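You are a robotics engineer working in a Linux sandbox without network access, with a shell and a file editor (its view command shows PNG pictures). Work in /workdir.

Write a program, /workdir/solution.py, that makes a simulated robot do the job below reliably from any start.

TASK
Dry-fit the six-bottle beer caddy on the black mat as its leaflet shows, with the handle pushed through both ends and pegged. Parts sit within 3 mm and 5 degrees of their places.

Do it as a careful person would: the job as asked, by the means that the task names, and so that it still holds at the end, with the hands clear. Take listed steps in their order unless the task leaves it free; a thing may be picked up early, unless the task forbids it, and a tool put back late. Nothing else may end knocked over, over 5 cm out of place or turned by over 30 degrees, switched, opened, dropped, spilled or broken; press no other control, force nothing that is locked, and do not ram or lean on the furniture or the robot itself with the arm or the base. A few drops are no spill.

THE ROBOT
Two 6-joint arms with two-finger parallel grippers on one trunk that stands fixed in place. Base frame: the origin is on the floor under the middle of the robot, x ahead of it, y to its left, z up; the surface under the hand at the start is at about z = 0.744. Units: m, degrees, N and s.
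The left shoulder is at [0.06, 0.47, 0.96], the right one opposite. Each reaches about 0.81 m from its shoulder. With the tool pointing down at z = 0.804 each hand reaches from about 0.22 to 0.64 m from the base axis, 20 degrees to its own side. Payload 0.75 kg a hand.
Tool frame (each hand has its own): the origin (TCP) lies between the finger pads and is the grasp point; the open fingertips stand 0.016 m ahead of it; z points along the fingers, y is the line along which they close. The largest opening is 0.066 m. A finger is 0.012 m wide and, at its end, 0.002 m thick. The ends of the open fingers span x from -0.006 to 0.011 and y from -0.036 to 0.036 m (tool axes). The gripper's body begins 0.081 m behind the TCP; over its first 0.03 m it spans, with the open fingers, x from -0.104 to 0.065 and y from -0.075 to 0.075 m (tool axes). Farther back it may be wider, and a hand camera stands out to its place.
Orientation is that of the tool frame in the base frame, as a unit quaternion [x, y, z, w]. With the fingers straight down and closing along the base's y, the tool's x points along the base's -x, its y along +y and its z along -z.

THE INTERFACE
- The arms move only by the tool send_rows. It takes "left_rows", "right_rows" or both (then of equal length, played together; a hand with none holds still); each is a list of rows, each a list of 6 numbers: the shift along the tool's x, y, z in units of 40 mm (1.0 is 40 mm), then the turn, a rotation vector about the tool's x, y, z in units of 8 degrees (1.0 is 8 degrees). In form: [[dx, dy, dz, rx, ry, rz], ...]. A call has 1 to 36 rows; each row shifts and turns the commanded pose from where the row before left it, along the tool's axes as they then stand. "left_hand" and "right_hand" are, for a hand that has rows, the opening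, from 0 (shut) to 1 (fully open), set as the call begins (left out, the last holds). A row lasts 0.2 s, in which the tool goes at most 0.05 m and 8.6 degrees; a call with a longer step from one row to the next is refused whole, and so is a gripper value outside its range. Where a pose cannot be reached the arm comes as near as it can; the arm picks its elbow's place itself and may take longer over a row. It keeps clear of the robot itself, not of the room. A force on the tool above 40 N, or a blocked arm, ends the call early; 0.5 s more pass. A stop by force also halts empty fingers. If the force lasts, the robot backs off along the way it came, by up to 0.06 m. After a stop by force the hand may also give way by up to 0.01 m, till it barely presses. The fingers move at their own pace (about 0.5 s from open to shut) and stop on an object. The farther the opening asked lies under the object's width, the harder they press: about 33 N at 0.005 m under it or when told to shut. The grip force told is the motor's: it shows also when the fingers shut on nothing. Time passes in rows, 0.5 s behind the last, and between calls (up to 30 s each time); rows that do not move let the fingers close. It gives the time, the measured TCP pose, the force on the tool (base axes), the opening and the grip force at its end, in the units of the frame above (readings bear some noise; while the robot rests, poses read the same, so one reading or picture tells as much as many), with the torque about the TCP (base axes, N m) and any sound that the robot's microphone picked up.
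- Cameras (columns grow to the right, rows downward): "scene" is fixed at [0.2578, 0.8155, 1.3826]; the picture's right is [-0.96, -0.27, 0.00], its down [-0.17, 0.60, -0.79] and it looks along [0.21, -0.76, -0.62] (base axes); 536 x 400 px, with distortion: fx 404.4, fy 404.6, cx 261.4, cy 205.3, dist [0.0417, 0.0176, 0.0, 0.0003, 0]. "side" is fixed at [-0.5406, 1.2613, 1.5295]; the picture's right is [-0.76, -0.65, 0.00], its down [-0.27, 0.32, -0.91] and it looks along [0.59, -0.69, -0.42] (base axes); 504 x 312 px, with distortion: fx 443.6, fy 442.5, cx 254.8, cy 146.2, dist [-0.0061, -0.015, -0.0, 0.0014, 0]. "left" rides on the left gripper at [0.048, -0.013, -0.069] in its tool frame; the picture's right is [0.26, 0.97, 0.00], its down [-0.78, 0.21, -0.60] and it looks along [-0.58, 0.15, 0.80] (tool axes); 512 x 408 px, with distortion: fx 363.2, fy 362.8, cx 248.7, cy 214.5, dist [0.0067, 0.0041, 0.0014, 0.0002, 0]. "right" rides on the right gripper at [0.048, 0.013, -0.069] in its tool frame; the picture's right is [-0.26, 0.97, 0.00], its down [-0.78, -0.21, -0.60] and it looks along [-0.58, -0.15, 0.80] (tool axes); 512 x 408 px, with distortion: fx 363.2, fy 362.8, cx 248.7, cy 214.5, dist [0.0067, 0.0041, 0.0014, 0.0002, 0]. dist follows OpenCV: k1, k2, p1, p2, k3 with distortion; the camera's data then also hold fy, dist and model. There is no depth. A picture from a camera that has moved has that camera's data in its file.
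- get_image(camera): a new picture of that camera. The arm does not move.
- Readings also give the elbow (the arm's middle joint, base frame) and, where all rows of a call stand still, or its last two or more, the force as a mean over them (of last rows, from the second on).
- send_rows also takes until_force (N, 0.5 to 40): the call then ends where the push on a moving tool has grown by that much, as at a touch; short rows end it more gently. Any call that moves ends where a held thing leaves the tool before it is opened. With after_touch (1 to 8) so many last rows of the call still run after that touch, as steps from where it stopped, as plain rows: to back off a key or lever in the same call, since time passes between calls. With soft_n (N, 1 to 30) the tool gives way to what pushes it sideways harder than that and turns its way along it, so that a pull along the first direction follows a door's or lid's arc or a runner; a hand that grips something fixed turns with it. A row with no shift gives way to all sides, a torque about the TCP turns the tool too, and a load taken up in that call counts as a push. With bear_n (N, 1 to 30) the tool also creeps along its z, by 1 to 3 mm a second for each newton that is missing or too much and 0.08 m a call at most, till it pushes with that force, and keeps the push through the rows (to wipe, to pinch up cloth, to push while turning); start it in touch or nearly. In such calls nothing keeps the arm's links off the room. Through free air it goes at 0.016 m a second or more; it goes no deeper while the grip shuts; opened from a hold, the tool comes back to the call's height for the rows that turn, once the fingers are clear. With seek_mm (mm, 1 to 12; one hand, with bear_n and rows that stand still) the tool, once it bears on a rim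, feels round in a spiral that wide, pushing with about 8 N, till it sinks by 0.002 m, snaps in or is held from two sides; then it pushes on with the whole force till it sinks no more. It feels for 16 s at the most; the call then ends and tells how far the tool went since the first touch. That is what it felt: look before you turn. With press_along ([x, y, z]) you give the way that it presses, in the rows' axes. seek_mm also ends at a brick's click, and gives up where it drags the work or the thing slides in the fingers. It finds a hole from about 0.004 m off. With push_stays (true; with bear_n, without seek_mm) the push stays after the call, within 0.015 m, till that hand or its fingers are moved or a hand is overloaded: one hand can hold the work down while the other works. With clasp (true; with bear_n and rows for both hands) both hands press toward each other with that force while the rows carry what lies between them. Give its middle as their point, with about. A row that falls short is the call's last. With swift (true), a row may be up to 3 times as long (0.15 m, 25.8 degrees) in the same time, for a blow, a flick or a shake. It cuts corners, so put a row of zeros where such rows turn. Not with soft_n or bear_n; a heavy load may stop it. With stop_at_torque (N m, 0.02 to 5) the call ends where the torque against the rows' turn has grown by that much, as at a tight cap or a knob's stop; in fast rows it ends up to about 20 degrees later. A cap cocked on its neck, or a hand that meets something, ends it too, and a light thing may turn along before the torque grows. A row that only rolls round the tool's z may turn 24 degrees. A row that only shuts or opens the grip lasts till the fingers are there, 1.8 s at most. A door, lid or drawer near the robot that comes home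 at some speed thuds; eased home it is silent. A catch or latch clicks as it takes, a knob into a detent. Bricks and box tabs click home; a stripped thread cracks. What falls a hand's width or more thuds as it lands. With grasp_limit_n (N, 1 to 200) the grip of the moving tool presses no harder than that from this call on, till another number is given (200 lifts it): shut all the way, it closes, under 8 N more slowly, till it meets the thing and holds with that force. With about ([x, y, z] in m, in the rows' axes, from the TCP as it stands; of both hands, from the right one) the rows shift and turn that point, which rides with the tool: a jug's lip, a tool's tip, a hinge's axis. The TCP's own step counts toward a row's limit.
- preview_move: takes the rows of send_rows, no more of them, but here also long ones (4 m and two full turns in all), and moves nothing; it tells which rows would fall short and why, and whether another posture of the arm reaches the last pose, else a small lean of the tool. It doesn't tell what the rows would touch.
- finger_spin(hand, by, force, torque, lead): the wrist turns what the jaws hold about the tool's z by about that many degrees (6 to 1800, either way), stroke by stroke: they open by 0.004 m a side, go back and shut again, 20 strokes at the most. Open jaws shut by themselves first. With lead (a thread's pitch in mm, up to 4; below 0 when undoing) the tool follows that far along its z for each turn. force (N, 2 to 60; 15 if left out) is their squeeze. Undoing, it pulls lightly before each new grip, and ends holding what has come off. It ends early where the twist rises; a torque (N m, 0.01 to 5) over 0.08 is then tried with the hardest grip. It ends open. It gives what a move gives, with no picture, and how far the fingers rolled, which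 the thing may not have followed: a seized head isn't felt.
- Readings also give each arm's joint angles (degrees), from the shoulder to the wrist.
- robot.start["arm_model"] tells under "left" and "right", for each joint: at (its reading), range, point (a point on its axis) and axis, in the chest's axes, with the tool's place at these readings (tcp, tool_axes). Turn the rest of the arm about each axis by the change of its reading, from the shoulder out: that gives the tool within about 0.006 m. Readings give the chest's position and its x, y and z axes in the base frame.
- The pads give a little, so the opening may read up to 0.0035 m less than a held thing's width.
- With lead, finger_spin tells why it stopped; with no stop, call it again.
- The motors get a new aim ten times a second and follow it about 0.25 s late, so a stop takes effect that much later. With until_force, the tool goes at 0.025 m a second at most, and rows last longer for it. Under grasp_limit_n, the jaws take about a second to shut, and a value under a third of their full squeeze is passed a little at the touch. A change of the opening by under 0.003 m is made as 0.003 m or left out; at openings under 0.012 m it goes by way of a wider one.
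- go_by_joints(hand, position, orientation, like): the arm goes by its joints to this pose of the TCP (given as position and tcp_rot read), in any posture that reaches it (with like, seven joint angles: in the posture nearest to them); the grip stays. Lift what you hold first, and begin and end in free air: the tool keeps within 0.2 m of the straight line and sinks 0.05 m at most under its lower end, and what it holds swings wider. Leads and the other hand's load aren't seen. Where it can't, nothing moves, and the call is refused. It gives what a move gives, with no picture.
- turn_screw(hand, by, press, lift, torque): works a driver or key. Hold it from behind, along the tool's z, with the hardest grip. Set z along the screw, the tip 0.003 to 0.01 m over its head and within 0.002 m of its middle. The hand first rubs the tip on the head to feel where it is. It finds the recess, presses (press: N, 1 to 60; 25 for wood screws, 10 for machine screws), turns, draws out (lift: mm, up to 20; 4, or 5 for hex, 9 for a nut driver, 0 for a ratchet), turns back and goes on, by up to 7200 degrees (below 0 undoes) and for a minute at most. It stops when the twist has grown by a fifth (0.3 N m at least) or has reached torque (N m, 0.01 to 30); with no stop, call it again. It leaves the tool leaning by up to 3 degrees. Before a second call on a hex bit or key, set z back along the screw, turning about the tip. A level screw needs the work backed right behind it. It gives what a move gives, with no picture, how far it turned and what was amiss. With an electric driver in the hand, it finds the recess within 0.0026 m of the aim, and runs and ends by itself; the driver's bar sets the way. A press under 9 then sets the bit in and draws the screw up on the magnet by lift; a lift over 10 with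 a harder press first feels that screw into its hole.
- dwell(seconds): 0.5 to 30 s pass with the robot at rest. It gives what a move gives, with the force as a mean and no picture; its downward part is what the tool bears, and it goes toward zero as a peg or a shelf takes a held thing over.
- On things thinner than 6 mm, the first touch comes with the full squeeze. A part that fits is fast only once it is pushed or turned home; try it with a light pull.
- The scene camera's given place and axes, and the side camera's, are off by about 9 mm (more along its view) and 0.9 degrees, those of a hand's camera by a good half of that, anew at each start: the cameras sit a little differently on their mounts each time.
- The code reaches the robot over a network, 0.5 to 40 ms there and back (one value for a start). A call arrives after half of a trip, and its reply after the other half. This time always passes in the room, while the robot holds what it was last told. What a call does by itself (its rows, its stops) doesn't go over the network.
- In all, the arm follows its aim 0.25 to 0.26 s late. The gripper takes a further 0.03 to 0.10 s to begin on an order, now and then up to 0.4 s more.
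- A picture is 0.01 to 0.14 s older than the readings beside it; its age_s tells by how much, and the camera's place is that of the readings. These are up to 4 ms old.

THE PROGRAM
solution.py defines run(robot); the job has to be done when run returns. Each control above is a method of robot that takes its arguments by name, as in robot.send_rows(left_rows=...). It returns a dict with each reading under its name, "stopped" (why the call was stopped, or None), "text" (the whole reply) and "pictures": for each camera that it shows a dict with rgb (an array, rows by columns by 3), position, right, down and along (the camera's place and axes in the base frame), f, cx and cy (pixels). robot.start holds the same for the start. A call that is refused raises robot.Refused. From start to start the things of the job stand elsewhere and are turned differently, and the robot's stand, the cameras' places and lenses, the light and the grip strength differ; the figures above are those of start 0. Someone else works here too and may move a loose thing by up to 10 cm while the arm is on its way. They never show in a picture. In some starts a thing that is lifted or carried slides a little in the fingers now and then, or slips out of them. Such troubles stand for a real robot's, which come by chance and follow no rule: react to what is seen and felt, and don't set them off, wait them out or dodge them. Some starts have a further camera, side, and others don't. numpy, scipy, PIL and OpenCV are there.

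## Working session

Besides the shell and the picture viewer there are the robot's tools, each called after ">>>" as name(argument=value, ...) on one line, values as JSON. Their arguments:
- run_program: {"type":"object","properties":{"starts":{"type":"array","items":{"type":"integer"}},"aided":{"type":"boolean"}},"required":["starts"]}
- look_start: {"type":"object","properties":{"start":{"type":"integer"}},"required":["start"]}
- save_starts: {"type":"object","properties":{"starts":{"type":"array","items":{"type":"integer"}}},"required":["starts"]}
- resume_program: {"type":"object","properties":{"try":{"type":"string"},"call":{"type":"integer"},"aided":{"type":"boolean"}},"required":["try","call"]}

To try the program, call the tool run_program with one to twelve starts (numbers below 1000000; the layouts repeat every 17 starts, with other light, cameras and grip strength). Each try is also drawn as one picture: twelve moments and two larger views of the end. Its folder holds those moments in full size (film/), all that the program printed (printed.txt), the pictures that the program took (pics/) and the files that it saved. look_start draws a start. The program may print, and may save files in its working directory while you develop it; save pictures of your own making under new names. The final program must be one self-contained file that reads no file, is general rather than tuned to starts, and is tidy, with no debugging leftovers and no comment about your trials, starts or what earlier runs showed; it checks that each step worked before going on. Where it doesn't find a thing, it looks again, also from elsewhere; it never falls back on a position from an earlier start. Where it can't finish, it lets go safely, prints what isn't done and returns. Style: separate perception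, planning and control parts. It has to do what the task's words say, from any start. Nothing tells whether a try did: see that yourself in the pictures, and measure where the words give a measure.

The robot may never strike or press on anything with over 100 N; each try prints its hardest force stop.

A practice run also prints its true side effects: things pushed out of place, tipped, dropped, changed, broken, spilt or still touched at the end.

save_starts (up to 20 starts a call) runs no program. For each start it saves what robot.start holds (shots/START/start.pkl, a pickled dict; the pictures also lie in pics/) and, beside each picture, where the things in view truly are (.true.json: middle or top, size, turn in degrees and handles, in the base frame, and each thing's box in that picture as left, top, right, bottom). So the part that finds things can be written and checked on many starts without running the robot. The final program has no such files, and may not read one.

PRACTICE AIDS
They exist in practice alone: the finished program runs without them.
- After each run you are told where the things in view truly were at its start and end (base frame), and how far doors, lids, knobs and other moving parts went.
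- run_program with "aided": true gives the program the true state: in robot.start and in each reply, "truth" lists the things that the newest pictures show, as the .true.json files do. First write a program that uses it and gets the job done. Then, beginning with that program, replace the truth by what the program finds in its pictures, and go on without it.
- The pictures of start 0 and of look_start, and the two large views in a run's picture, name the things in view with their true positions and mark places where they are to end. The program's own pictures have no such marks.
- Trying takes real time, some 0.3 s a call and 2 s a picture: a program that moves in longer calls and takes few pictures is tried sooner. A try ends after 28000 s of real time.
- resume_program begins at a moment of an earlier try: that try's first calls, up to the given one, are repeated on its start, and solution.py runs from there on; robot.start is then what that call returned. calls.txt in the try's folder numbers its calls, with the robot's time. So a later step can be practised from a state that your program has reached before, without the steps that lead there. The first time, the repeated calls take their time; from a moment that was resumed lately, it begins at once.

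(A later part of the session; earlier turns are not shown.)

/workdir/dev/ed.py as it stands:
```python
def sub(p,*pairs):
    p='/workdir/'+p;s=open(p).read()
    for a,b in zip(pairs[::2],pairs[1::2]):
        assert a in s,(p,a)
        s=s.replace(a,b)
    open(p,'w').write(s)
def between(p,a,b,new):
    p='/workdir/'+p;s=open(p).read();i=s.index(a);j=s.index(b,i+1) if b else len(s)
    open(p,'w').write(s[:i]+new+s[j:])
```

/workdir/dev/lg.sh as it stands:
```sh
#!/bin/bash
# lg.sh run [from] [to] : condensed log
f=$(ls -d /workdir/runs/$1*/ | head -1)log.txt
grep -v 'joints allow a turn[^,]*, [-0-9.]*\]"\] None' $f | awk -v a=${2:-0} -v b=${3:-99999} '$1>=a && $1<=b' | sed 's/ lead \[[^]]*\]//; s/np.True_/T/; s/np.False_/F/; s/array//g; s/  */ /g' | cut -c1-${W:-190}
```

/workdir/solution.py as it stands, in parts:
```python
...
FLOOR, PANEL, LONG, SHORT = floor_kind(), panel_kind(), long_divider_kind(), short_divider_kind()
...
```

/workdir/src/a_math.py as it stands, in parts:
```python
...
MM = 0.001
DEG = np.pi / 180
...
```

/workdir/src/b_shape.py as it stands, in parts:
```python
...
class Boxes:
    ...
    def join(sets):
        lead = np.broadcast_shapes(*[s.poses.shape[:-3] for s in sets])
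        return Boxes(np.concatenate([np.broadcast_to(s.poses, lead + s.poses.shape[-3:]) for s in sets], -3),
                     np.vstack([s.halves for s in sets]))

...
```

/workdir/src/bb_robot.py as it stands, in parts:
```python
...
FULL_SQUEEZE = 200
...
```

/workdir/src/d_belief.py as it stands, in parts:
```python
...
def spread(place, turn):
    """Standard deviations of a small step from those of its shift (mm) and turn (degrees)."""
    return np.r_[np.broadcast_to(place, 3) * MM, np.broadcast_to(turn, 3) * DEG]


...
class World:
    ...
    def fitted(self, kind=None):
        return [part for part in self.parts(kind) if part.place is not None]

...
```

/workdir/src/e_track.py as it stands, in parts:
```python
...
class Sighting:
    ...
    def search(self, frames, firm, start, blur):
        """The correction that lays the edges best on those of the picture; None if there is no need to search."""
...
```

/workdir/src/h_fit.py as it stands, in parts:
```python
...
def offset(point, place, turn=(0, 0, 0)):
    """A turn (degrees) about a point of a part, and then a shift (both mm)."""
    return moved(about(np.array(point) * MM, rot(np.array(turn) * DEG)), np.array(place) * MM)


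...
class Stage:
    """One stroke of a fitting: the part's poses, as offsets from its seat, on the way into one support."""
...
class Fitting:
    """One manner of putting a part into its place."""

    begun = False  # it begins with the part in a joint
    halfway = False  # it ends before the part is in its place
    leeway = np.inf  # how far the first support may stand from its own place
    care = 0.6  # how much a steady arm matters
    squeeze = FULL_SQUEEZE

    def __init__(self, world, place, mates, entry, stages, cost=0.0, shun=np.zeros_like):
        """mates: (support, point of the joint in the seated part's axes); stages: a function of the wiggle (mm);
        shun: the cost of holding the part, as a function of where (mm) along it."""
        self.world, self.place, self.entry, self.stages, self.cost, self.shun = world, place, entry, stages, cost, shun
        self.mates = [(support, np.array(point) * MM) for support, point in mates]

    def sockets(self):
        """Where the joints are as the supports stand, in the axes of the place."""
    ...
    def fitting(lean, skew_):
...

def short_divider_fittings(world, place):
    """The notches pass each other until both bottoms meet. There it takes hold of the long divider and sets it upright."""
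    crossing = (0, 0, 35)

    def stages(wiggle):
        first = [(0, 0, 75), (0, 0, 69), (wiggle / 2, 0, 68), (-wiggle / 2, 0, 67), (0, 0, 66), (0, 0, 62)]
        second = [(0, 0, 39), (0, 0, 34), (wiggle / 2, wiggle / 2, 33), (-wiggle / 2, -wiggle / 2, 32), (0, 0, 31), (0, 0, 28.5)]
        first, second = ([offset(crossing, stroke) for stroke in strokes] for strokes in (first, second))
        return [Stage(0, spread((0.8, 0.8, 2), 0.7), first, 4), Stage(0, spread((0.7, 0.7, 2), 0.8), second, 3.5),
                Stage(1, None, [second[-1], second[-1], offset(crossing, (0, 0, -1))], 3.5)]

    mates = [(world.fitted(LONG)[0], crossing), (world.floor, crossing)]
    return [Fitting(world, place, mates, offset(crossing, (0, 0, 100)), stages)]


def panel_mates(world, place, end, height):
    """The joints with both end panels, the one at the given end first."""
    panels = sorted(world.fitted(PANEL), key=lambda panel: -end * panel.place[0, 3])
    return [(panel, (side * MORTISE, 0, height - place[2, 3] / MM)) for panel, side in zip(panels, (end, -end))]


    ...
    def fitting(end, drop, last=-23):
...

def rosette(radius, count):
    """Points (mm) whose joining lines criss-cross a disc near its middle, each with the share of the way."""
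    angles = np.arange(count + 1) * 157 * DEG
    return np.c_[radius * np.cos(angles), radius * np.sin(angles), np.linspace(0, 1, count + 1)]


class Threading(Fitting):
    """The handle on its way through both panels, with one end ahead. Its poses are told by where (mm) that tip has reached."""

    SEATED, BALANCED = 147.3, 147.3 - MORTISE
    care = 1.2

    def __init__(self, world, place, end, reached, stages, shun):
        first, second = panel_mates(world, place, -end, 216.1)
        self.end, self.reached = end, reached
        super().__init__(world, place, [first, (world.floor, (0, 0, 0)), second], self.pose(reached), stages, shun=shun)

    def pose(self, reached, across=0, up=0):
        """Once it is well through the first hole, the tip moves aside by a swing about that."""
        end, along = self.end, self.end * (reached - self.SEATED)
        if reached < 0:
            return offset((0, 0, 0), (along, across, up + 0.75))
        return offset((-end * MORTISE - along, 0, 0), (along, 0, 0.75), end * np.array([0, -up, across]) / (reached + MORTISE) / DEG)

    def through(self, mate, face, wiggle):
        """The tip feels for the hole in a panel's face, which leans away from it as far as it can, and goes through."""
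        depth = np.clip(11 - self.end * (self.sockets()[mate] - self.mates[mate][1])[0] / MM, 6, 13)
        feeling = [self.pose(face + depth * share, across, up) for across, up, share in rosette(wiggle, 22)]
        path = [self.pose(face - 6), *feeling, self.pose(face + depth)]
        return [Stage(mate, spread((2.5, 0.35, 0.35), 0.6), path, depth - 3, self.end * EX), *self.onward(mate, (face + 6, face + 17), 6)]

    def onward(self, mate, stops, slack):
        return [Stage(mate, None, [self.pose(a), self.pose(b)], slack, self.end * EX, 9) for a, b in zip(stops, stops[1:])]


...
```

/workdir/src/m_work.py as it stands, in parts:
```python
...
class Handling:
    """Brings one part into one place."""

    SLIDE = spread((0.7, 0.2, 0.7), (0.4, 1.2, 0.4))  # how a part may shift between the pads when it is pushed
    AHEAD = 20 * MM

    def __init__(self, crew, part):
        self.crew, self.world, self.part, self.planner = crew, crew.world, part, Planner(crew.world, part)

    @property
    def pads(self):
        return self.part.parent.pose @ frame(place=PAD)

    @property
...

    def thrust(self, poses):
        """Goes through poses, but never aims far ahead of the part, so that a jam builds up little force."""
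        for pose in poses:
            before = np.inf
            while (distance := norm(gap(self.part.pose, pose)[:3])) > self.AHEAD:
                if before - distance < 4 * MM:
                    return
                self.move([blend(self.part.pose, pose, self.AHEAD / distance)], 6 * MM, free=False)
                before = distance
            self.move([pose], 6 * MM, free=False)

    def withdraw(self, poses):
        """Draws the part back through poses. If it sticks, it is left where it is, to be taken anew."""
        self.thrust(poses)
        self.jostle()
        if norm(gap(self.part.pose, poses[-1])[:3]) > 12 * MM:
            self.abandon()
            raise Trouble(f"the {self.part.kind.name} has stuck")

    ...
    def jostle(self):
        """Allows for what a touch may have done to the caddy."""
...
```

```bash
cd /workdir && W=400 dev/lg.sh 041_start136 198 296 | sed 's/end_panel[01] [0-9]*\/[-0-9.]*!*//g; s/[a-z]*_\(slat\|rail\)[0-9] [0-9]*\/[-0-9.]*!*//g; s/\(peg\|floor\|handle\)[0-9] [0-9]*\/[-0-9.]*!*//g;  s/  */ /g' | cut -c1-160; cat src/k_drive.py
```

```text
 200 286 travel -> 4 corners q[ 24. 30. 78. 0. 72. -156.] right err [ 1.3 -0. 0.6] 0.1 F [3. 1. 6.] w 66.1
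 201 287 look -> right short_divider1 525/0.68 
 202 287 glide -> right err [-1.8 -0.5 -1.1] 0.5 F [ 0. -1. 4.] w 34.0
 203 288 look -> right short_divider1 859/0.58
 204 289 glide -> right err [-0.5 -0.9 -1.1] 0.4 F [-2. -2. 4.] w 34.0
 204 289 settle [ 0.5 -0.9 -1.1 0.2 0.3 0.2]
 206 289 settle -> [ 0.8 1.3 -0.4 -0.1 0. -0.1]
 207 289 take -> [-0.8 -0. -0.2 -0. 0.1 0. ]
 208 290 glide -> right err [ 0.6 0.5 -0.5] 0.3 F [ 1. -0. -9.] w 5.0
 208 290 plan -> [('right', 0.0), ('left', 1.0)]
 209 291 travel -> 4 corners q[ 72. 13. 94. -54. 55. -139.] right err [-0.4 -0.3 0.4] 0.4 F [ 5. 17. 1.] w 4.9
 209 291 take short_divider1 left c[57. -0. 61.] tilt 44 head -97 q[ 45. 18. 75. 38. 62. -111.] cost 1.0
 210 292 travel -> 2 corners q[ 39. 11. 73. 38. 73. -111.] left err [ 1.3 1. -0.1] 0.3 F [ 4. -2. -4.] w 65.5
 211 293 look -> left short_divider1 261/0.63 | inhand [-15.8 -0. 55.6 -1. 74. 0.9]
 212 294 glide -> left err [-0. 1. -3.6] 0.4 F [-3. 4. 2.] w 33.5
 213 295 look -> left short_divider1 653/0.68 | inhand [-15.4 0. 55.4 -0.3 74.2 0.2]
 214 295 glide -> left err [1. 0.4 0.4] 0.3 F [-8. 9. -2.] w 33.5
 214 295 settle [-1. -0.5 0.7 0. -0.2 0.2]
 214 295 settle -> [-1. -0.5 0.7 0. -0.2 0.2]
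 215 296 take -> [ 1. 0. -0.7 -0. 0.3 -0. ]
 216 296 grip -> right F [ 2. 9. -2.] w 34.0
 217 296 glide -> right err [-0.8 -0.2 0.9] 0.2 F [ 4. 15. 0.] w 34.0
 217 296 plan -> [('left', 1.0)]
 217 296 fit short_divider1 fitting 0.0 left c[58. -0. 60.] tilt 75 head -4 q[ 61. 53. 84. -104. 56. 136.] cost 1.0
 219 299 travel -> 4 corners q[ 61. 40. 86. -97. 54. 123.] left err [-0.1 -1. -2.1] 0.4 F [-5. 10. 4.] w 4.9
 219 299 line_up 
 219 301 best -> right promise 1.21
 221 302 travel -> 3 corners q[ 58. 17. 108. -96. 45. -23.] right err [-0.7 -0.2 0.1] 0.3 F [1. 2. 4.] w 66.1
 222 303 look -> right long_divider0 433/0.63 short_divider0 610/0.52 short_divider1 745/0.64 | inhand [ 1. -0.1 -1.1 -0. 1.2 -0.3]
 223 304 glide -> left err [ 0.3 -0.6 -1. ] 0.1 F [-3. 3. 4.] w 4.9
 224 305 look -> right long_divider0 359/0.62 short_divider0 609/0.55 short_divider1 683/0.66 | inhand [ 0.9 -0.1 -1. -0.2 1.3 -0.3]
 224 305 settle [-0.5 0.6 1.6 -0. 0.1 0.2]
 224 305 settle -> [-0.5 0.6 1.6 -0. 0.1 0.2]
 224 305 line_up -> doubt 0.74
 224 305 stroke 
 225 305 glide -> left err [ 1.9 -1.3 3.2] 0.7 F [-3. 3. 4.] w 4.9
 226 306 look -> right long_divider0 341/0.62 short_divider0 609/0.53 short_divider1 669/0.62 | inhand [ 0.8 -0.2 -0.9 -0.4 1.4 -0.2]
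 226 306 remainder -> 3.5 of 4.0 astray 2.8 off [ 1.9 -2. 3.5 -0.7 -0.5 -0.1]
 226 306 stroke -> True
 226 306 line_up 
 226 307 best -> right promise 0.76
 228 311 travel -> 3 corners q[ 41. 17. 86. 9. 30. 154.] right err [1.2 0.3 0. ] 0.3 F [-11. -8. -2.] w 66.1
 229 312 look -> right long_divider0 543/0.52 short_divider0 530/0.58 short_divider1 709/0.66 | inhand [ 0.9 -0.1 -0.9 0.1 1.2 -0.2]
 230 313 glide -> left err [-0.2 -0.8 0.7] 0.3 F [ 1. -1. 4.] w 4.9
 231 314 look -> right long_divider0 544/0.52 short_divider0 529/0.59 short_divider1 598/0.56 | inhand [ 0.9 -0.1 -0.6 0.1 1.2 -0.1]
 231 314 settle [ 0.7 1.5 -1.1 0.3 0. 0.1]
 232 315 settle -> [-0.7 -0. -0.6 0.2 0.1 0.1]
 233 316 look -> right long_divider0 553/0.50 short_divider0 528/0.56 short_divider1 605/0.55 | inhand [ 0.9 -0.1 -0.7 0.1 1.2 -0.1]
 233 316 settle [-0.6 0.2 -0.7 0.2 0.1 0.1]
 233 316 settle -> [-0.6 0.2 -0.7 0.2 0.1 0.1]
 233 316 line_up -> doubt 0.44
 233 316 stroke 
 234 317 glide -> left err [ 1.2 -1.4 4.8] 0.5 F [-6. 8. 8.] w 5.0
 235 319 look -> right long_divider0 575/0.59 short_divider0 525/0.55 short_divider1 575/0.57 | inhand [ 1. -0.1 -0.3 0.6 1.4 -0.4]
 235 319 remainder -> 5.9 of 3.5 astray 1.0 off [ 1. -0.5 5.9 0.3 -0.7 0.5]
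 235 319 stroke -> False
 236 320 glide -> left err [-1. -1. -2.7] 0.4 F [ 7. -12. -10.] w 5.0
 236 320 line_up 
 236 321 best -> right promise 0.68
 237 322 look -> right long_divider0 557/0.57 short_divider0 524/0.53 short_divider1 594/0.56 | inhand [ 1. -0.1 -0.3 0.6 1.4 -0.5]
 238 323 glide -> left err [-0.3 -0.4 1.2] 0.3 F [-7. 10. 6.] w 4.9
 238 323 settle [ 0.1 0.4 -1.4 -0.2 0.1 0.2]
 238 323 settle -> [ 0.1 0.4 -1.4 -0.2 0.1 0.2]
 238 323 line_up -> doubt 0.65
 238 323 stroke 
 239 324 glide -> left err [-0. -2.6 5.9] 0.8 F [-8. 11. 10.] w 5.0
 240 325 regain -> ('long_divider0', True)
 240 326 look -> right long_divider0 598/0.56 short_divider0 511/0.49 short_divider1 577/0.56 | inhand [ 1. -0. -0.3 1.1 1.6 -0.5]
 240 326 remainder -> 3.6 of 3.5 astray 0.9 off [ 0.8 -0.6 3.6 -0.5 -0.6 0.4]
 240 326 stroke -> False
 241 326 glide -> left err [ 0.2 0.1 -3.7] 0.5 F [ 8. -12. -11.] w 5.0
 241 326 line_up 
 241 327 best -> right promise 0.79
 242 329 look -> right long_divider0 563/0.56 short_divider0 522/0.51 short_divider1 590/0.54 | inhand [ 1.2 -0. -0.3 0.9 1.3 -0.4]
 243 329 glide -> left err [ 0.8 0. -0.2] 0.1 F [-6. 11. 6.] w 5.0
 243 329 settle [-0.7 -0.2 0.2 -0. -0. -0. ]
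 243 329 settle -> [-0.7 -0.2 0.2 -0. -0. -0. ]
 243 329 line_up -> doubt 0.89
 243 329 stroke 
 244 331 glide -> left err [ 0.8 -0.7 3. ] 0.6 F [-5. 3. 6.] w 5.0
 245 332 look -> right long_divider0 563/0.59 short_divider0 521/0.50 short_divider1 567/0.57 | inhand [ 1.1 -0. -0.4 0.9 1.4 -0.4]
 245 332 remainder -> 3.2 of 3.5 astray 0.7 off [ 0.6 -0.4 3.2 -0.4 -0.2 0.2]
 245 332 stroke -> True
 245 332 stroke 
 246 333 glide -> left err [ 1.1 -1.6 5.2] 0.6 F [-2. 3. 7.] w 5.0
 247 334 glide -> left err [ 0.5 -4.9 18. ] 2.2 F [-11. 11. 16.] w 5.8
 248 335 regain -> ('short_divider1', True)
 248 335 look -> right long_divider0 532/0.57 short_divider0 521/0.54 short_divider1 577/0.46 | inhand [-0.5 -0.3 6.6 2.2 8.8 -2.6]
 248 335 remainder -> 42.2 of 3.5 astray 5.8 off [ 3. -4.2 42.7 1.1 -9.5 0.7]
 248 335 stroke -> False
 249 337 glide -> left err [2.6 0.5 1.6] 0.5 F [-0. -0. -6.] w 5.0
 250 338 glide -> left err [ 1.2 1.8 -5.5] 1.0 F [ 2. -2. -10.] w 5.0
 250 338 line_up 
 250 339 best -> right promise 1.00
 251 340 regain -> ('short_divider1', False)
 251 340 regain -> ('long_divider0', False)
 251 340 look -> right long_divider0 569/0.06! short_divider0 521/0.14! short_divider1 559/0.04! | inhand [-0.5 -0.2 6.6 2.2 8.8 -2.6]
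 251 341 best -> right promise 1.25
 252 343 travel -> 4 corners q[ 34. 22. 111. 99. 30. -14.] right err [ 1.6 -2. -1.5] 0.4 F [ 0. -1. 2.] w 66.1
 253 345 regain -> ('end_panel0', True)
 253 345 regain -> ('long_divider0', False)
 253 346 regain -> ('floor0', False)
 253 346 look -> right long_divider0 460/0.01! short_divider0 692/0.01! short_divider1 467/0.54 | inhand [ 0.7 -0.3 -0.6 0.7 1.4 -1.2]
 254 347 glide -> left err [-0.7 0.4 -1.9] 0.4 F [-0. 2. 4.] w 5.0
 255 348 regain -> ('end_panel0', True)
 255 348 regain -> ('long_divider0', True)
 255 349 regain -> ('floor0', True)
 255 349 regain -> ('long_divider0', False)
 255 349 look -> right long_divider0 779/0.48 short_divider0 634/-0.09! short_divider1 495/0.58 | inhand [ 0.7 -0.5 -0.8 0.4 1.2 -0.9]
 256 350 look -> left long_divider0 666/0.60 short_divider1 431/0.73 | inhand [ 0.2 -0. 0.4 0.3 0.8 -0.3]
 256 350 settle [ 0.1 1.4 19.2 0.4 -0.7 0.4]
 256 350 settle TROUBLE the left hand is not where it was sent
 256 350 line_up TROUBLE the left hand is not where it was sent
 256 350 back_out 
 257 351 glide -> left err [ 0.1 0.5 -2.1] 0.5 F [ 8. -14. -10.] w 4.9
 258 352 glide -> left err [-0.2 0.9 -3.1] 0.5 F [ 8. -13. -9.] w 4.9
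 259 352 glide -> left err [ 0.3 -0.6 -2.2] 0.3 F [ 1. -2. -7.] w 4.9
 260 353 glide -> left err [ 0.2 -0.5 -3.2] 0.7 F [ 2. -2. -9.] w 4.9
 261 353 glide -> left err [-0.1 -1. -3.2] 0.3 F [ 2. -4. -8.] w 4.9
 262 354 glide -> left err [-0.1 -0.8 0.1] 0.4 F [ 6. -8. -8.] w 4.9
 262 354 fit TROUBLE the left hand is not where it was sent
 262 354 recover 
 263 355 look -> left short_divider1 569/0.75 | inhand [ 0.2 -0.1 0. 0.1 1.3 -0.2]
 263 355 plan -> [('left', 1.0)]
 263 355 fit short_divider1 fitting 0.0 left c[-57. -0. 61.] tilt 74 head -4 q[ 61. 50. 84. -101. 55. 133.] cost 1.0
 265 356 travel -> 2 corners q[ 61. 38. 85. -93. 53. 119.] left err [0.5 0.6 0.9] 0.4 F [-6. 12. 2.] w 4.9
 265 356 line_up 
 265 357 best -> right promise 0.91
 266 358 travel -> 3 corners q[ 25. 20. 102. 68. 49. 1.] right err [1.7 0.2 1.2] 0.5 F [-12. -5. -0.] w 66.1
 267 359 regain -> ('long_divider0', True)
 267 359 look -> right long_divider0 575/0.42 short_divider0 513/0.09! short_divider1 570/0.59 | inhand [ 0.3 -0. 0.1 0.1 0.5 -0.3]
 268 359 glide -> left err [-1. 0.2 0. ] 0.3 F [ 0. -0. 4.] w 4.9
 269 361 look -> right long_divider0 391/0.54 short_divider0 532/0.08! short_divider1 578/0.67 | inhand [ 0.3 -0.1 -0.1 0.1 0.6 -0.2]
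 270 362 look -> left short_divider1 575/0.69 | inhand [ 0.1 0. 0.3 0.1 0.5 -0.2]
 270 362 settle [ 3. 2.5 -2.7 0.4 -0.1 -0.2]
 273 363 settle -> [ 0.4 0.1 0.1 -0. 0. -0. ]
 274 364 look -> right long_divider0 392/0.55 short_divider0 532/0.06! short_divider1 569/0.66 | inhand [ 0.5 -0. -0. 0.1 0.5 -0.2]
 274 364 settle [ 0.9 0.7 -0.3 0. 0.1 0. ]
 274 364 settle -> [ 0.9 0.7 -0.3 0. 0.1 0. ]
 274 364 line_up -> doubt 0.99
 274 364 stroke 
 275 365 glide -> left err [ 0.7 -1.8 2.7] 0.4 F [-1. 2. 5.] w 4.9
 276 367 regain -> ('long_divider0', True)
 276 367 look -> right long_divider0 364/0.58 short_divider0 521/0.07! short_divider1 547/0.65 | inhand [ 0.6 -0.1 0.1 0.1 0.5 -0.2]
 276 367 remainder -> 2.9 of 4.0 astray 1.4 off [ 1. -1. 2.9 -0.4 -0.1 -0.2]
 276 367 stroke -> True
 276 367 line_up 
 276 368 best -> right promise 0.75
 277 370 travel -> 3 corners q[30. 35. 61. 54. 62. 68.] right err [ 1. -0.6 -0.1] 0.4 F [-18. -11. -2.] w 66.1
 278 371 look -> right long_divider0 764/0.53 short_divider0 527/0.46 short_divider1 677/0.59 | inhand [ 0.7 0.1 0.3 0.4 0.4 -0.2]
 279 372 glide -> left err [1.7 0. 1.3] 0.2 F [-6. 10. 5.] w 4.9
 280 373 look -> right long_divider0 742/0.53 short_divider0 527/0.52 short_divider1 584/0.58 | inhand [ 0.7 0.1 0.4 0.4 0.3 -0.2]
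 280 373 settle [-1.8 -0.2 -1.7 0.1 -0.1 -0.1]
 284 375 settle -> [-0.8 -0. 0.3 -0.2 0.1 -0.3]
 285 376 look -> right long_divider0 734/0.54 short_divider0 528/0.58! short_divider1 568/0.58 | inhand [ 0.7 0.1 0.4 0.4 0.3 -0.2]
 285 376 settle [-0.6 0.3 0.3 -0.1 0.1 -0.2]
 285 376 settle -> [-0.6 0.3 0.3 -0.1 0.1 -0.2]
 285 376 line_up -> doubt 0.47
 285 376 stroke 
 286 377 glide -> left err [-1.5 -1.6 1.1] 0.3 F [-5. 7. 5.] w 4.9
 287 379 regain -> ('long_divider0', True)
 287 379 look -> right long_divider0 750/0.47 short_divider0 536/0.47 short_divider1 546/0.60 | inhand [ 0.6 0.1 0.2 0.4 0.4 -0.3]
 287 379 remainder -> 3.1 of 3.5 astray 1.0 off [ 0.9 -0.5 3.1 -0.2 0.1 -0.2]
 287 379 stroke -> True
 287 379 stroke 
 288 380 glide -> left err [-0.3 -0.3 0.8] 0.2 F [-4. 10. 4.] w 4.9
 289 381 glide -> left err [-0.6 0.3 1.2] 0.3 F [-4. 10. 6.] w 4.9
 290 381 glide -> left err [-0.7 -0.2 1.5] 0.3 F [-5. 10. 7.] w 4.9
 291 383 look -> right long_divider0 796/0.51 short_divider0 536/0.48 short_divider1 485/0.59 | inhand [ 0.5 0.1 0. 0.5 0.7 -0. ]
 291 383 remainder -> 1.6 of 3.5 astray 0.6 off [-0.3 -0.5 1.6 -0.3 -0.4 0.4]
 291 383 stroke -> True
 292 384 grip -> left F [ 0. -1. -0.] w 33.8
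 293 384 glide -> left err [-1.2 -1.4 -2.5] 0.3 F [ 6. -12. -10.] w 33.8
 294 385 look -> right long_divider0 784/0.55 short_divider0 537/0.55 short_divider1 522/0.62 
 294 385 fit -> (([-0.5, -0.7, 1.9, 0.3, -0.1, 0.5]), 'floor', ([ 0.4, -1.2, 0.7, 0.3, -0. , -3.6]))
 294 385 adopt -> ('short_divider1', T, ([-0.5, -0.7, 1.9, 0.3, -0.1, 0.5]))
 294 385 CHECKPOINT 7 pale slat 294
 294 386 plan -> [('left', 0.5), ('right', 16.0)]
 294 386 take pale_slat0 left c[0. 0. 0.] tilt 0 head 103 q[ 29. 31. 105. -0. 45. 30.] cost 0.5
 296 388 travel -> 3 corners q[ 29. 21. 102. -0. 58. 29.] left err [-0.1 0.3 -0.5] 0.3 F [12. -8. -4.] w 65.9


# ---------------------------------------------------------------- control: moving the soft arms

class Lead:
    """How far each joint's command has to run ahead of the joint, learnt as the arm moves.

    Its terms: friction against the joint's way, sag under the arm's weight and under the load, a bias, and a local rest."""

    LOCAL = np.array([0.05, 0.15, 0.15, 0.12, 0.12, 0.1]) * DEG
    NOISE = np.array([0.06, 0.12, 0.15, 0.08, 0.15, 0.08]) * DEG

    def __init__(self, linkage):
        self.linkage = linkage
        self.value = np.array([[0.15, 0, 0, 0], [0.81, -0.1, -0.25, -0.27], [0.4, -0.05, -0.3, -0.09],
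                               [0.13, -0.69, -1.5, 0], [0.12, -0.25, -1, -0.1], [0.1, 0, -1.5, 0]]) * DEG
        doubt = np.array([[0.07, 0, 0, 0.08], [0.2, 0.04, 0.15, 0.2], [0.15, 0.06, 0.2, 0.2],
                          [0.07, 0.3, 1, 0.15], [0.07, 0.25, 0.7, 0.15], [0.07, 0, 1, 0.15]]) * DEG
        self.value = np.c_[self.value, np.zeros(6)]
        self.cov = np.array([np.diag(np.square(row)) for row in np.c_[doubt, self.LOCAL]])
        self.way, self.q = np.zeros(6), np.zeros(6)
        self.load = (0.0, np.zeros(3))  # its weight, and its centre in the tool's axes

    def kept(self, q):
        return np.exp(-norm(q - self.q) / 0.7)

    def terms(self, q, way):
        centre = apply(self.linkage.tool(q), self.load[1])
        load = -self.load[0] * np.r_[EZ, np.cross(centre, EZ)] @ self.linkage.screws(q)
        return np.c_[way, self.linkage.loads(q), load, np.ones(6), np.full(6, self.kept(q))]

    def at(self, q, way):
        return np.sum(self.terms(q, way) * self.value, 1)

    def learn(self, q, way, lead, joints):
        kept, self.q = self.kept(q), q
        self.value[:, -1] *= kept
        self.cov[:, -1] *= kept
        self.cov[:, :, -1] *= kept
        self.cov[:, -1, -1] += (1 - kept ** 2) * self.LOCAL ** 2
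        for j, terms in zip(np.flatnonzero(joints), self.terms(q, way)[joints]):
            gain = self.cov[j] @ terms / (terms @ self.cov[j] @ terms + self.NOISE[j] ** 2)
            self.value[j] += gain * np.clip(lead[j] - terms @ self.value[j], -0.7 * DEG, 0.7 * DEG)
            self.cov[j] -= np.outer(gain, terms @ self.cov[j])

    def insist(self, lags):
        """Joints that have stuck get more lead."""
        self.value[:, -1] += np.clip(0.7 * lags, -0.3 * DEG, 0.3 * DEG)


class Drive:
    """Moves one arm so that its tool truly gets to where it is sent."""

    def __init__(self, robot, world, hand):
        self.robot, self.world, self.hand, self.linkage = robot, world, hand, hand.linkage
        self.lead = Lead(hand.linkage)
        self.aim = self.linkage.tool(hand.parent.read)
        self.shut = False
        self.drift = np.inf  # how many calls ago the commanded pose was set outright

    def sync(self):
        """Sets the commanded pose outright, since rows only tell changes to it."""
        read = self.hand.parent.read
        if np.isinf(self.drift):
            self.lead.way = np.zeros(6)
            self.aim = self.linkage.tool(read + self.lead.at(read, self.lead.way))
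        with suppress(self.robot.Refused):
            reply = self.robot.go_by_joints(hand=self.hand.name, position=self.aim[:3, 3].tolist(),
                                            orientation=Rotation.from_matrix(self.aim[:3, :3]).as_quat().tolist(),
                                            like=np.insert(read / DEG, 2, 0).tolist())
            self.world.follow(reply)
            self.drift = np.inf if reply["stopped"] else 0

    def send(self, aims, opening=None, **options):
        """Plays rows through commanded poses."""
        rows = []
        for aim in aims:
            step = gap(self.aim, aim)
            count = int(max(norm(step[:3]) / 0.049, norm(step[3:]) / (8.5 * DEG))) + 1
            for k in range(count):
                pose = blend(self.aim, aim, 1 / (count - k))
                rows.append((gap(self.aim, pose) / spread(40, 8)).tolist())
                self.aim = pose
        if opening is not None:
            self.shut = opening == 0
            options[self.hand.name + "_hand"] = float(np.clip(opening / FULL_OPEN, 0, 1))
        for first in range(0, len(rows), 36):
            reply = self.robot.send_rows(**{self.hand.name + "_rows": rows[first:first + 36]}, **options)
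            self.world.follow(reply)
            self.drift += 1
            stopped = reply["stopped"] or ("out of reach" in reply["text"] and "a row was out of reach")
            if stopped:
                self.drift = np.inf
                self.sync()
            for hand in self.world.hands.values():
                part = self.world.held(hand)
                if part and hand.opening < EMPTY:
                    self.world.lose(part)
                    raise Trouble(f"the {part.kind.name} slipped out of the {hand.name} hand")
            if stopped:
                raise Trouble(f"the {self.hand.name} arm was stopped: {stopped}")

    def play(self, path, opening=None, free=True):
        """Leads the joints through true angles, one set for each row."""
        part = self.world.held(self.hand)
        self.lead.load = (part.kind.weight, apply(part.value, part.kind.centre)) if part and part.kind is not FLOOR else (0.0, np.zeros(3))
        begin = last = self.hand.parent.read
        command, way, aims = self.linkage.joints(self.aim), self.lead.way, []
        travelled = np.zeros(6)
        for q in path:
            read = self.hand.reading_for(q)
            moving = np.abs(read - last) > np.where(np.sign(read - last) == way, 0.02, 0.06) * DEG
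            turned = moving & (np.sign(read - last) != way)
            travelled = np.where(turned, 0, travelled) + np.abs(read - last) * moving
            way, last = np.where(moving, np.sign(read - last), way), np.where(moving, read, last)
            command = np.where(moving, read + self.lead.at(read, way), command)
            aims.append(self.linkage.tool(command))
        self.lead.way = way
        self.send(aims, opening)
        read = self.hand.parent.read
        if free and np.isfinite(self.drift):
            asked, stuck = travelled > 0.04 * DEG, np.abs(read - begin) < 0.04 * DEG
            self.lead.learn(read, way, command - read, asked & ~stuck)
            self.lead.insist(np.where(asked & stuck, last - read, 0))

    def travel(self, space, corners, opening=None):
        """Goes through free air along a route."""
        if np.isinf(self.drift) or (self.drift > (30 if space.load else 5) and space.clearance(self.hand.q) >= 0.6 * space.SAFE):
            self.sync()
        self.play(space.paced(corners), opening)
        self.expect(gap(self.hand.pose, self.linkage.tool(corners[-1])), 30 * MM)

    def expect(self, miss, limit):
        """A hand that is farther than the limit from where it was sent is no longer commanded as it is thought to be."""
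        if norm(miss[:3]) > limit:
            self.drift = np.inf
            raise Trouble(f"the {self.hand.name} hand is not where it was sent")

    def glide(self, poses, pace=8 * MM, opening=None, free=True):
        """Goes in straight lines through tool poses, by so much in each row."""
        line, last = [], self.hand.pose
        for pose in poses:
            step = gap(last, pose)
            count = int(max(norm(step[:3]), norm(step[3:]) * 0.2) / pace) + 1
            line += [blend(last, pose, (k + 1) / count) for k in range(count)]
            last = pose
        self.play(self.linkage.joints(np.array(line + line[-1:])), opening, free)

    def settle(self, pose, at, tolerance, tries=4):
        """Trims the tool to a pose, within a tolerance at the pose 'at'. Shoulder and elbow turn back only if they must."""
        for left in range(tries, -1, -1):
            miss = gap(np.eye(4), inv(at) @ pose @ inv(self.hand.pose) @ at) / tolerance
            self.expect(miss * tolerance, (14 if left else 9) * MM)
            if np.abs(miss).max() < 1 or not left:
                return
            rows = adjoint(inv(at)) @ self.linkage.screws(self.hand.q) / tolerance[:, None]
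            choices = []
            for stiff in ((), (1,), (2,), (1, 2)):
                ease = np.where(np.isin(np.arange(6), stiff), 1e-4, 0.7) * DEG
                step = np.linalg.solve(rows.T @ rows + np.diag(ease ** -2), rows.T @ miss)
                back = (step * self.lead.way < -0.01 * DEG)[1:3]
                choices.append((np.abs(rows @ step - miss).max() + 0.6 * back.sum(), step))
            self.play([self.linkage.joints(self.hand.pose) + min(choices, key=lambda choice: choice[0])[1]] * 2)

    def relax(self):
        """Takes the command back to where the arm is, so that it presses on nothing."""
        read, self.lead.way = self.hand.parent.read, np.zeros(6)
        self.send([self.linkage.tool(read + self.lead.at(read, self.lead.way))] * 2)

    def grip(self, opening):
        self.send([self.aim], opening)

    def clasp(self, squeeze):
        self.send([self.aim], 0, grasp_limit_n=squeeze)
        if squeeze < FULL_SQUEEZE:  # the fingers shut more slowly
            self.send([self.aim] * 5)
```

```bash
cd /workdir && for r in runs/037_* runs/040_* runs/041_*; do python3 - $r <<'E'
import sys,re
cur=None;out=[]
for l in open(sys.argv[1]+'/log.txt'):
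    if 'CHECKPOINT' in l: cur=l.split('CHECKPOINT')[1].split()[0]; 
    if cur in('5','6'):
        if 'CHECKPOINT' in l: out.append('|')
        m=re.search(r'remainder -> (\S+) of (\S+) astray (\S+) off \[\s*(\S+)\s+(\S+)',l)
        if m: out.append({'4.0':'a','3.5':'b'}[m[2]]+m[1]+f'({m[4]},{m[5]})')
print(sys.argv[1][5:],' '.join(out))
E
done
```

```text
037_start120 | a0.6(0.,0.1) b1.6(0.5,0.7) b22.5(6.3,1.2) b1.4(0.3,0.5) b1.6(-0.3,0.6) | a1.8(1.,-2.6) b-2.5(0.2,1.6) b0.3(0.3,0.6)
037_start123 | a-1.7(0.2,0.7) b4.1(0.5,1.1) b-0.7(0.9,-0.6) b0.3(0.6,-0.4) | a2.1(0.8,-3.3) b1.4(0.6,0.7) b0.3(0.8,2.1)
037_start128 | a-0.7(0.3,-0.) b3.7(0.4,1.2) b0.9(0.2,0.7) b25.1(7.8,0.1) b1.9(-0.2,-0.4) b10.5(1.6,0.2) b0.8(0.3,0.3) | a-1.3(-0.8,-1.6) b5.5(0.8,2.1) b2.4(0.8,0.5) b1.3(0.7,0.4)
037_start130 | a0.6(1.2,-1.1) b2.1(0.1,-0.1) b1.9(1.3,0.3) | a-1.3(0.9,-0.2) b0.3(0.2,0.5) b2.3(0.7,0.7)
037_start132 | a-3.4(-0.2,-1.) b7.2(1.3,1.8) b5.5(0.8,2.9) b5.9(0.5,1.8) b0.3(-0.5,0.6) b1.2(0.6,-2.4) | a-0.2(-0.3,-1.) b-1.6(-0.2,1.) b0.6(0.7,-0.5)
037_start133 | a-0.0(1.2,-1.6) b1.0(0.8,1.1) b1.5(0.3,0.3) | a0.3(-0.1,-1.1) b1.4(0.3,0.2) b1.0(0.4,0.9)
040_start136 | a2.9(0.8,0.9) b3.2(0.8,-0.3) b31.5(5.2,-1.4) b5.3(2.,3.3) b2.8(1.6,-0.2) b14.8(4.7,-0.8) b5.8(6.1,-0.1) a0.3(0.3,-1.2) b5.7(4.3,-1.1) b-0.1(0.9,-0.2) b2.9(1.1,0.5) | a0.3(1.1,0.8) b-1.3(0.2,0.5) b2.1(1.2,0.)
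040_start137 | a-2.0(-0.7,0.3) b-0.8(-0.1,0.4) b0.5(0.9,-0.9) | a-0.1(-0.1,0.1) b0.5(0.1,0.5) b1.5(0.9,-0.1)
040_start141 
040_start145 | a0.4(-1.1,-0.4) b4.1(-0.6,1.) b4.6(-0.2,1.2) b2.5(-0.2,0.2) b0.9(1.3,-0.9) | a2.9(-1.8,-0.3) b0.3(-0.1,0.7) b4.7(0.7,0.9) b1.0(1.2,1.)
040_start150 | a0.4(0.3,-1.2) b-3.0(0.5,1.8) b0.7(0.5,0.9) | a-1.0(-0.1,1.4) b1.7(0.3,0.7) b2.0(0.8,0.8)
040_start151 | a-2.9(-0.3,0.2) b3.5(2.,1.8) b5.4(4.2,0.2) b4.2(0.1,0.7) b1.6(-0.,0.2) b12.9(3.8,-1.1) b-0.8(1.9,-2.7) | a1.1(1.7,-0.2) b-0.7(0.7,-0.1) b2.1(0.8,0.2)
041_start136 | a-0.8(0.4,-0.1) b3.0(1.4,-0.2) b1.4(1.9,-0.4) | a3.5(1.9,-2.) b5.9(1.,-0.5) b3.6(0.8,-0.6) b3.2(0.6,-0.4) b42.2(3.,-4.2) a2.9(1.,-1.) b3.1(0.9,-0.5) b1.6(-0.3,-0.5)
041_start141 | a0.6(0.7,0.4) b-1.4(0.3,-0.3) b0.2(1.2,-1.9) | a0.8(1.2,-1.2) b4.2(0.8,-0.9) b6.1(0.8,-2.3) b4.7(1.,-0.8) b1.6(0.8,0.4) b2.1(0.1,-0.7)
041_start156 | a0.9(0.4,0.9) b2.7(0.2,0.4) b1.1(1.2,-0.1) | a-0.9(0.4,2.) b-0.9(0.,2.) b0.3(-0.3,0.6)
041_start157 | a-1.2(0.6,0.5) b2.7(-0.2,0.4) b25.6(8.6,0.7) b1.3(0.4,-0.7) b0.7(1.1,0.2) | a1.3(0.1,-0.8) b-0.4(0.2,0.3) b0.5(1.,-0.1)
041_start159 | a-0.2(-0.,-0.) b1.0(0.1,0.4) b2.7(1.7,0.1) | a0.5(-0.3,0.5) b0.6(0.3,-0.1) b-0.4(0.9,-0.1)
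041_start161 | a-0.7(0.2,0.3) b1.9(-0.6,1.5) b24.5(5.7,1.2) b1.3(-1.1,0.6) b2.8(0.2,1.2) | a0.1(0.9,1.2) b-1.2(0.4,0.1) b1.4(0.5,-0.2)
```

```bash
cd /workdir && for r in 037_start120 037_start128 040_start136 040_start151 041_start157 041_start161; do echo == $r; python3 - runs/$r <<'E'
import sys,re
cur=None;L=[re.sub(r'  +',' ',l.strip()) for l in open(sys.argv[1]+'/log.txt')]
for i,l in enumerate(L):
    if 'CHECKPOINT' in l: cur=l.split('CHECKPOINT')[1].split()[0]; 
    if cur in('5','6'):
        if ' fit short' in l: print(l[:130])
        m=re.search(r'remainder -> (\S+) of (\S+) astray',l)
        if m and float(m[1])>9:
            for k in L[i-12:i+5]:
                if 'glide' in k or 'remainder' in k: print('   ',re.sub(r'lead \[.*?\]','',k)[:120])
                elif 'inhand' in k: print('        ',k[k.index('inhand'):])
E
done
```

```text
== 037_start120
215 339 fit short_divider0 fitting 0.0 right c[-40. 0. 62.] tilt 60 head -4 q[ 58. 52. 71. -76. 52. 111.] cost 1.2
    239 361 glide -> right err [0.9 0.6 1.4] 0.4  F [ -8. -12. 4.] w 5.0
         inhand [-0.5 0.2 -0.5 -0. 0.4 0.1]
    240 362 remainder -> 1.6 of 3.5 astray 0.8 off [ 0.5 0.7 1.6 -0.1 0.1 0.3]
    241 363 glide -> right err [1.5 0.1 1.1] 0.2  F [-5. -9. 3.] w 5.0
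    242 364 glide -> right err [ 3.4 1.3 12. ] 0.9  F [ -9. -12. 11.] w 5.0
    243 364 glide -> right err [ 2.7 2. 17.1] 1.8  F [-11. -14. 18.] w 5.1
         inhand [-0.5 0.3 -0.5 -0.5 1.1 0.5]
    244 365 remainder -> 22.5 of 3.5 astray 4.9 off [ 6.3 1.2 22.6 -0.1 -2.5 -0.1]
    245 366 glide -> right err [ 0.9 1.3 -2. ] 0.6  F [ 5. 8. -9.] w 5.0
276 394 fit short_divider1 fitting 0.0 left c[57. 0. 61.] tilt 67 head -4 q[ 59. 50. 82. -96. 50. 128.] cost 1.1
== 037_start128
205 230 fit short_divider0 fitting 0.0 right c[-39. 0. 61.] tilt 60 head -5 q[ 58. 51. 75. -77. 52. 114.] cost 1.2
    226 256 glide -> right err [1.8 0.1 0.8] 0.4  F [-10. -14. 3.] w 4.9
         inhand [-0.8 0.1 -0.1 0.1 0.1 0.4]
    227 257 remainder -> 0.9 of 3.5 astray 0.7 off [ 0.2 0.7 0.9 0.2 -0.2 0.2]
    228 258 glide -> right err [ 1.6 -0.1 0.3] 0.3  F [ -6. -11. 4.] w 4.9
    229 259 glide -> right err [ 4.9 1.4 14.2] 1.6  F [-10. -15. 14.] w 4.9
         inhand [-0.7 0.2 -0.1 -0.6 0.4 0.6]
    230 260 remainder -> 25.1 of 3.5 astray 6.7 off [ 7.8 0.1 25.1 0. -1.8 -0.4]
    231 262 glide -> right err [ 0.6 -1.6 -4.2] 0.4  F [ 2. 1. -8.] w 4.9
         inhand [-0.9 -0.2 0.6 -0.7 -0.3 0.1]
    247 283 remainder -> 1.9 of 3.5 astray 0.5 off [-0.2 -0.4 1.9 0.2 -0.1 -0. ]
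    248 283 glide -> right err [-0.5 0.3 -3. ] 0.2  F [ 9. 15. -8.] w 4.9
    249 284 glide -> right err [0.9 1.5 4.9] 0.7  F [-6. -7. 8.] w 4.9
    250 285 glide -> right err [ 1.1 2.1 10.7] 1.2  F [ -9. -12. 12.] w 4.9
         inhand [-1. -0.1 0.6 -1.5 -0.6 0.3]
    251 286 remainder -> 10.5 of 3.5 astray 1.3 off [ 1.6 0.2 10.5 0.1 -0.6 -0.8]
         inhand [-1.1 -0.2 0.6 -1.7 -1.3 -0.1]
    253 287 remainder -> 0.8 of 3.5 astray 0.5 off [ 0.3 0.3 0.8 0.2 0.3 -1. ]
264 295 fit short_divider1 fitting 0.0 right c[-57. 0. 61.] tilt 52 head -5 q[ 62. 63. 46. -57. 61. -88.] cost 3.7
== 040_start136
160 389 fit short_divider0 fitting 0.0 right c[-39. 0. 60.] tilt 60 head -4 q[ 59. 53. 72. -77. 53. 113.] cost 1.2
    177 411 glide -> right err [ 0.7 -0.4 3.6] 0.3  F [ -9. -14. 5.] w 4.9
         inhand [ 0.3 0.2 0.7 0.6 -0.1 0.4]
    178 412 remainder -> 3.2 of 3.5 astray 0.8 off [ 0.8 -0.3 3.2 0.4 -0.3 0.1]
    179 413 glide -> right err [ 1.7 -0.4 3.1] 0.5  F [-10. -15. 4.] w 4.9
    180 414 glide -> right err [ 3.6 2.2 19.2] 2.0  F [-12. -15. 16.] w 5.2
         inhand [ 0.6 0.4 0.4 -1.4 -1.6 0.1]
    181 415 remainder -> 31.5 of 3.5 astray 5.4 off [ 5.2 -1.4 31.5 0.4 -0.1 -2.4]
    182 416 glide -> right err [ 1.3 -2.6 -4.2] 0.8  F [ 1. 1. -9.] w 5.0
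    209 445 glide -> right err [1.4 0.7 3.1] 0.4  F [ -8. -11. 5.] w 4.9
         inhand [ 0.1 -0.2 2. -0.4 -2.3 0.4]
    210 446 remainder -> 2.8 of 3.5 astray 1.6 off [ 1.6 -0.2 2.8 0.2 -0.3 -0.1]
    211 447 glide -> right err [ 1.1 -0.6 1.7] 0.1  F [-1. -1. 4.] w 4.9
    212 447 glide -> right err [2.5 0.3 5.6] 0.6  F [ -7. -10. 7.] w 5.0
    213 448 glide -> right err [ 3.6 1.5 15.6] 1.5  F [-12. -17. 14.] w 5.2
         inhand [ 0.2 -0. 1.5 -1.4 -3.3 0.2]
    214 449 remainder -> 14.8 of 3.5 astray 4.8 off [ 4.7 -0.8 14.8 0.5 -0.1 -1.2]
    215 450 glide -> right err [ 0.9 -0.5 0.1] 0.3  F [ 2. 1. -9.] w 5.0
240 474 fit short_divider0 fitting 0.0 right c[-57. 3. 63.] tilt 65 head -5 q[ 62. 53. 74. -82. 58. 119.] cost 1.2
304 535 fit short_divider1 fitting 0.0 left c[56. -0. 61.] tilt 75 head -4 q[ 60. 53. 83. -104. 56. 136.] cost 1.0
== 040_start151
177 378 fit short_divider0 fitting 0.0 right c[-39. 0. 61.] tilt 60 head -4 q[ 59. 52. 73. -76. 52. 112.] cost 1.2
    236 439 glide -> right err [1.5 0.7 3. ] 0.2  F [ -8. -11. 4.] w 4.9
         inhand [-0.5 -0. 1.3 -0.6 -0.1 -0.2]
    237 440 remainder -> 1.6 of 3.5 astray 0.2 off [-0. 0.2 1.6 -0.1 0.1 0. ]
    238 441 glide -> right err [ 1.9 -0.7 2.7] 0.3  F [ -8. -12. 4.] w 4.9
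    239 442 glide -> right err [1.4 0.3 3. ] 0.2  F [-5. -7. 5.] w 4.9
    240 442 glide -> right err [ 2. 1.6 12.9] 1.4  F [-4. -2. 14.] w 5.2
         inhand [-0.7 -0. 1.1 -1.7 0.4 0. ]
    241 443 remainder -> 12.9 of 3.5 astray 2.9 off [ 3.8 -1.1 12.9 -0.3 -1.6 -1.4]
         inhand [-0.6 -0.1 1. -1.3 0.5 0.9]
    243 445 remainder -> -0.8 of 3.5 astray 2.0 off [ 1.9 -2.7 -0.8 -1.6 -1.2 -0.3]
265 463 fit short_divider1 fitting 0.0 left c[-56. 0. 61.] tilt 68 head -4 q[ 60. 50. 84. -96. 50. 129.] cost 1.1
== 041_start157
177 204 fit short_divider0 fitting 0.0 right c[-40. 0. 60.] tilt 60 head -4 q[ 58. 52. 72. -77. 52. 112.] cost 1.2
    194 222 glide -> right err [1.3 0.7 2.4] 0.3  F [ -8. -12. 4.] w 4.7
         inhand [ 1.2 0. -0.3 0. -2.2 0.6]
    195 223 remainder -> 2.7 of 3.5 astray 0.5 off [-0.2 0.4 2.7 0.1 -0.2 0.1]
    196 224 glide -> right err [ 2.2 -0.3 2.4] 0.5  F [-2. -4. 3.] w 4.7
    197 225 glide -> right err [ 5.9 0.8 13. ] 1.3  F [ -9. -14. 12.] w 4.9
    198 225 glide -> right err [ 5.1 0.6 17.4] 1.4  F [-2. -2. 15.] w 4.9
         inhand [ 1.2 0.1 0.1 -0.6 -2.5 0.5]
    199 226 remainder -> 25.6 of 3.5 astray 7.8 off [ 8.6 0.7 25.6 0.4 -1.4 -0.6]
    200 227 glide -> right err [ 0.1 -0.6 -2.5] 0.3  F [ 6. 7. -8.] w 4.7
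    201 228 glide -> right err [ 1.1 -0.6 -2.4] 0.4  F [-0. 0. -8.] w 4.7
236 257 fit short_divider1 fitting 0.0 left c[-57. 0. 62.] tilt 75 head -4 q[ 60. 53. 83. -104. 56. 135.] cost 1.1
== 041_start161
174 213 fit short_divider0 fitting 0.0 right c[-39. 0. 60.] tilt 60 head -4 q[ 59. 52. 72. -76. 52. 112.] cost 1.2
    187 230 glide -> right err [-0.1 1.4 1.6] 0.3  F [ -6. -11. 4.] w 4.8
         inhand [ 0.4 -0.1 0.7 -0.5 0.2 0.3]
    188 231 remainder -> 1.9 of 3.5 astray 1.6 off [-0.6 1.5 1.9 0.2 -0.2 0.3]
    189 231 glide -> right err [-0.2 0.9 1.2] 0.3  F [ -7. -13. 4.] w 4.8
    190 232 glide -> right err [ 3.6 1.4 13.5] 1.4  F [ -9. -11. 11.] w 4.8
    191 233 glide -> right err [ 3.1 3.2 17.5] 1.6  F [-14. -15. 17.] w 5.1
         inhand [-0. 0. 1.4 -2. 1.6 0.8]
    192 234 remainder -> 24.5 of 3.5 astray 4.1 off [ 5.7 1.2 24.6 -0.6 -3. -1.4]
    193 235 glide -> right err [ 1.6 -0.7 -4.7] 0.3  F [ 9. 14. -9.] w 4.8
    194 235 glide -> right err [ 1.6 -0.2 -5.5] 0.6  F [ 2. 1. -9.] w 4.8
226 261 fit short_divider1 fitting 0.0 left c[-56. -0. 61.] tilt 75 head -4 q[ 60. 53. 83. -105. 56. 136.] cost 1.0
```

```bash
cd /workdir && cat > /tmp/e.py <<'E'
exec(open('dev/ed.py').read())
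between('src/h_fit.py','def short_divider_fittings(','def panel_mates(','''def rosette(radius, count):
    """Points (mm) whose joining lines criss-cross a disc near its middle, each with the share of the way."""
    angles = np.arange(count + 1) * 157 * DEG
    return np.c_[radius * np.cos(angles), radius * np.sin(angles), np.linspace(0, 1, count + 1)]


def short_divider_fittings(world, place):
    """The notches pass each other until both bottoms meet. There it takes hold of the long divider and sets it upright.
    A push would only wedge it, so it is lowered gently; if it binds, it slides home as the fingers open."""
    crossing = (0, 0, 35)

    def stages(wiggle):
        first = [(0, 0, 75), (0, 0, 69), (wiggle / 2, 0, 68), (-wiggle / 2, 0, 67), (0, 0, 66), (0, 0, 62)]
        second = [(0, 0, 39), (0, 0, 35), *[(x, y, 34 - 4 * share) for x, y, share in rosette(0.7 * wiggle, 7)], (0, 0, 29), (0, 0, 25)]
        first, second = ([offset(crossing, stroke) for stroke in strokes] for strokes in (first, second))
        return [Stage(0, spread((0.8, 0.8, 2), 0.7), first, 4), Stage(0, spread((0.7, 0.7, 2), 0.8), second, 5),
                Stage(1, None, [second[-1], second[-1], offset(crossing, (0, 0, -1))], 30)]

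    mates = [(world.fitted(LONG)[0], crossing), (world.floor, crossing)]
    made = Fitting(world, place, mates, offset(crossing, (0, 0, 100)), stages)
    made.ahead = 10 * MM
    return [made]


''')
s=open('src/h_fit.py').read()
a=s.rindex('def rosette('); b=s.index('class Threading')
open('src/h_fit.py','w').write(s[:a]+s[b:])
sub('src/h_fit.py','''    squeeze = FULL_SQUEEZE
''','''    ahead = 20 * MM  # how far the hand may aim ahead of the part
    squeeze = FULL_SQUEEZE
''')
sub('src/m_work.py','''    AHEAD = 20 * MM
''','','def thrust(self, poses):','def thrust(self, poses, ahead):','> self.AHEAD:','> ahead:','self.AHEAD / distance','ahead / distance',
'''        self.thrust(poses)
        self.jostle()''','''        self.thrust(poses, Fitting.ahead)
        self.jostle()''','''            self.thrust(poses)
        else''','''            self.thrust(poses, fitting.ahead)
        else''')
E
python3 /tmp/e.py; grep -n "AHEAD" src/*.py dev/*.py; cat dev/ex6.py | head -40; grep -n "CHECKPOINT [4567]" runs/041_start157/log.txt runs/041_start161/log.txt runs/041_start136/log.txt
```

```text
def run(robot):
    cfg=eval(open('/workdir/dev/cfg').read());R=Rec(robot,cfg.get('call',0))
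    try:
        if cfg.get('run'):
            J,first=restore('/workdir/runs/%s/ck/%d.pkl'%(cfg['run'],cfg['call']));J.sightings=[]
        else: J,first=Job(R),0
        STATE['world']=J.world;steps=J.steps();persist=Job.persist
        def traced(J,*step):
            k=next((k for k,s in enumerate(steps) if s is not None and len(s)==len(step) and all(a is b or a==b if not isinstance(a,np.ndarray) else a is b for a,b in zip(s[:4],step))),None)
            if k is not None: checkpoint((J,k),'%d %s'%(k,step[1].name if len(step)>1 else step[0].__name__))
            return persist(J,*step)
        Job.persist=traced;Job.steps=lambda J:steps[first:cfg.get('until',99)]
        J.run()
        for p in J.world.fitted(): say('END',nm(p),sp(gap(p.place,p.value) if p.kind is not FLOOR else gap(J.world.mat.pose@ON_MAT,p.pose)),'trust %s'%p.trust)
    except Exception: traceback.print_exc()
    print('calls',R.n,'wait %.0f total %.0f'%(R.wait,time.time()-T0))
runs/041_start157/log.txt:207: 135   165 CHECKPOINT 4 long divider 135
runs/041_start157/log.txt:252: 170   198 CHECKPOINT 5 short divider 170
runs/041_start157/log.txt:338: 218   244 CHECKPOINT 6 short divider 218
runs/041_start157/log.txt:408: 260   280 CHECKPOINT 7 pale slat 260
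runs/041_start161/log.txt:212: 138   179 CHECKPOINT 4 long divider 138
runs/041_start161/log.txt:254: 166   208 CHECKPOINT 5 short divider 166
runs/041_start161/log.txt:337: 208   248 CHECKPOINT 6 short divider 208
runs/041_start161/log.txt:404: 247   282 CHECKPOINT 7 pale slat 247
runs/041_start136/log.txt:230: 131   224 CHECKPOINT 4 long divider 131
runs/041_start136/log.txt:275: 169   256 CHECKPOINT 5 short divider 169
runs/041_start136/log.txt:330: 197   283 CHECKPOINT 6 short divider 197
runs/041_start136/log.txt:509: 294   385 CHECKPOINT 7 pale slat 294
```

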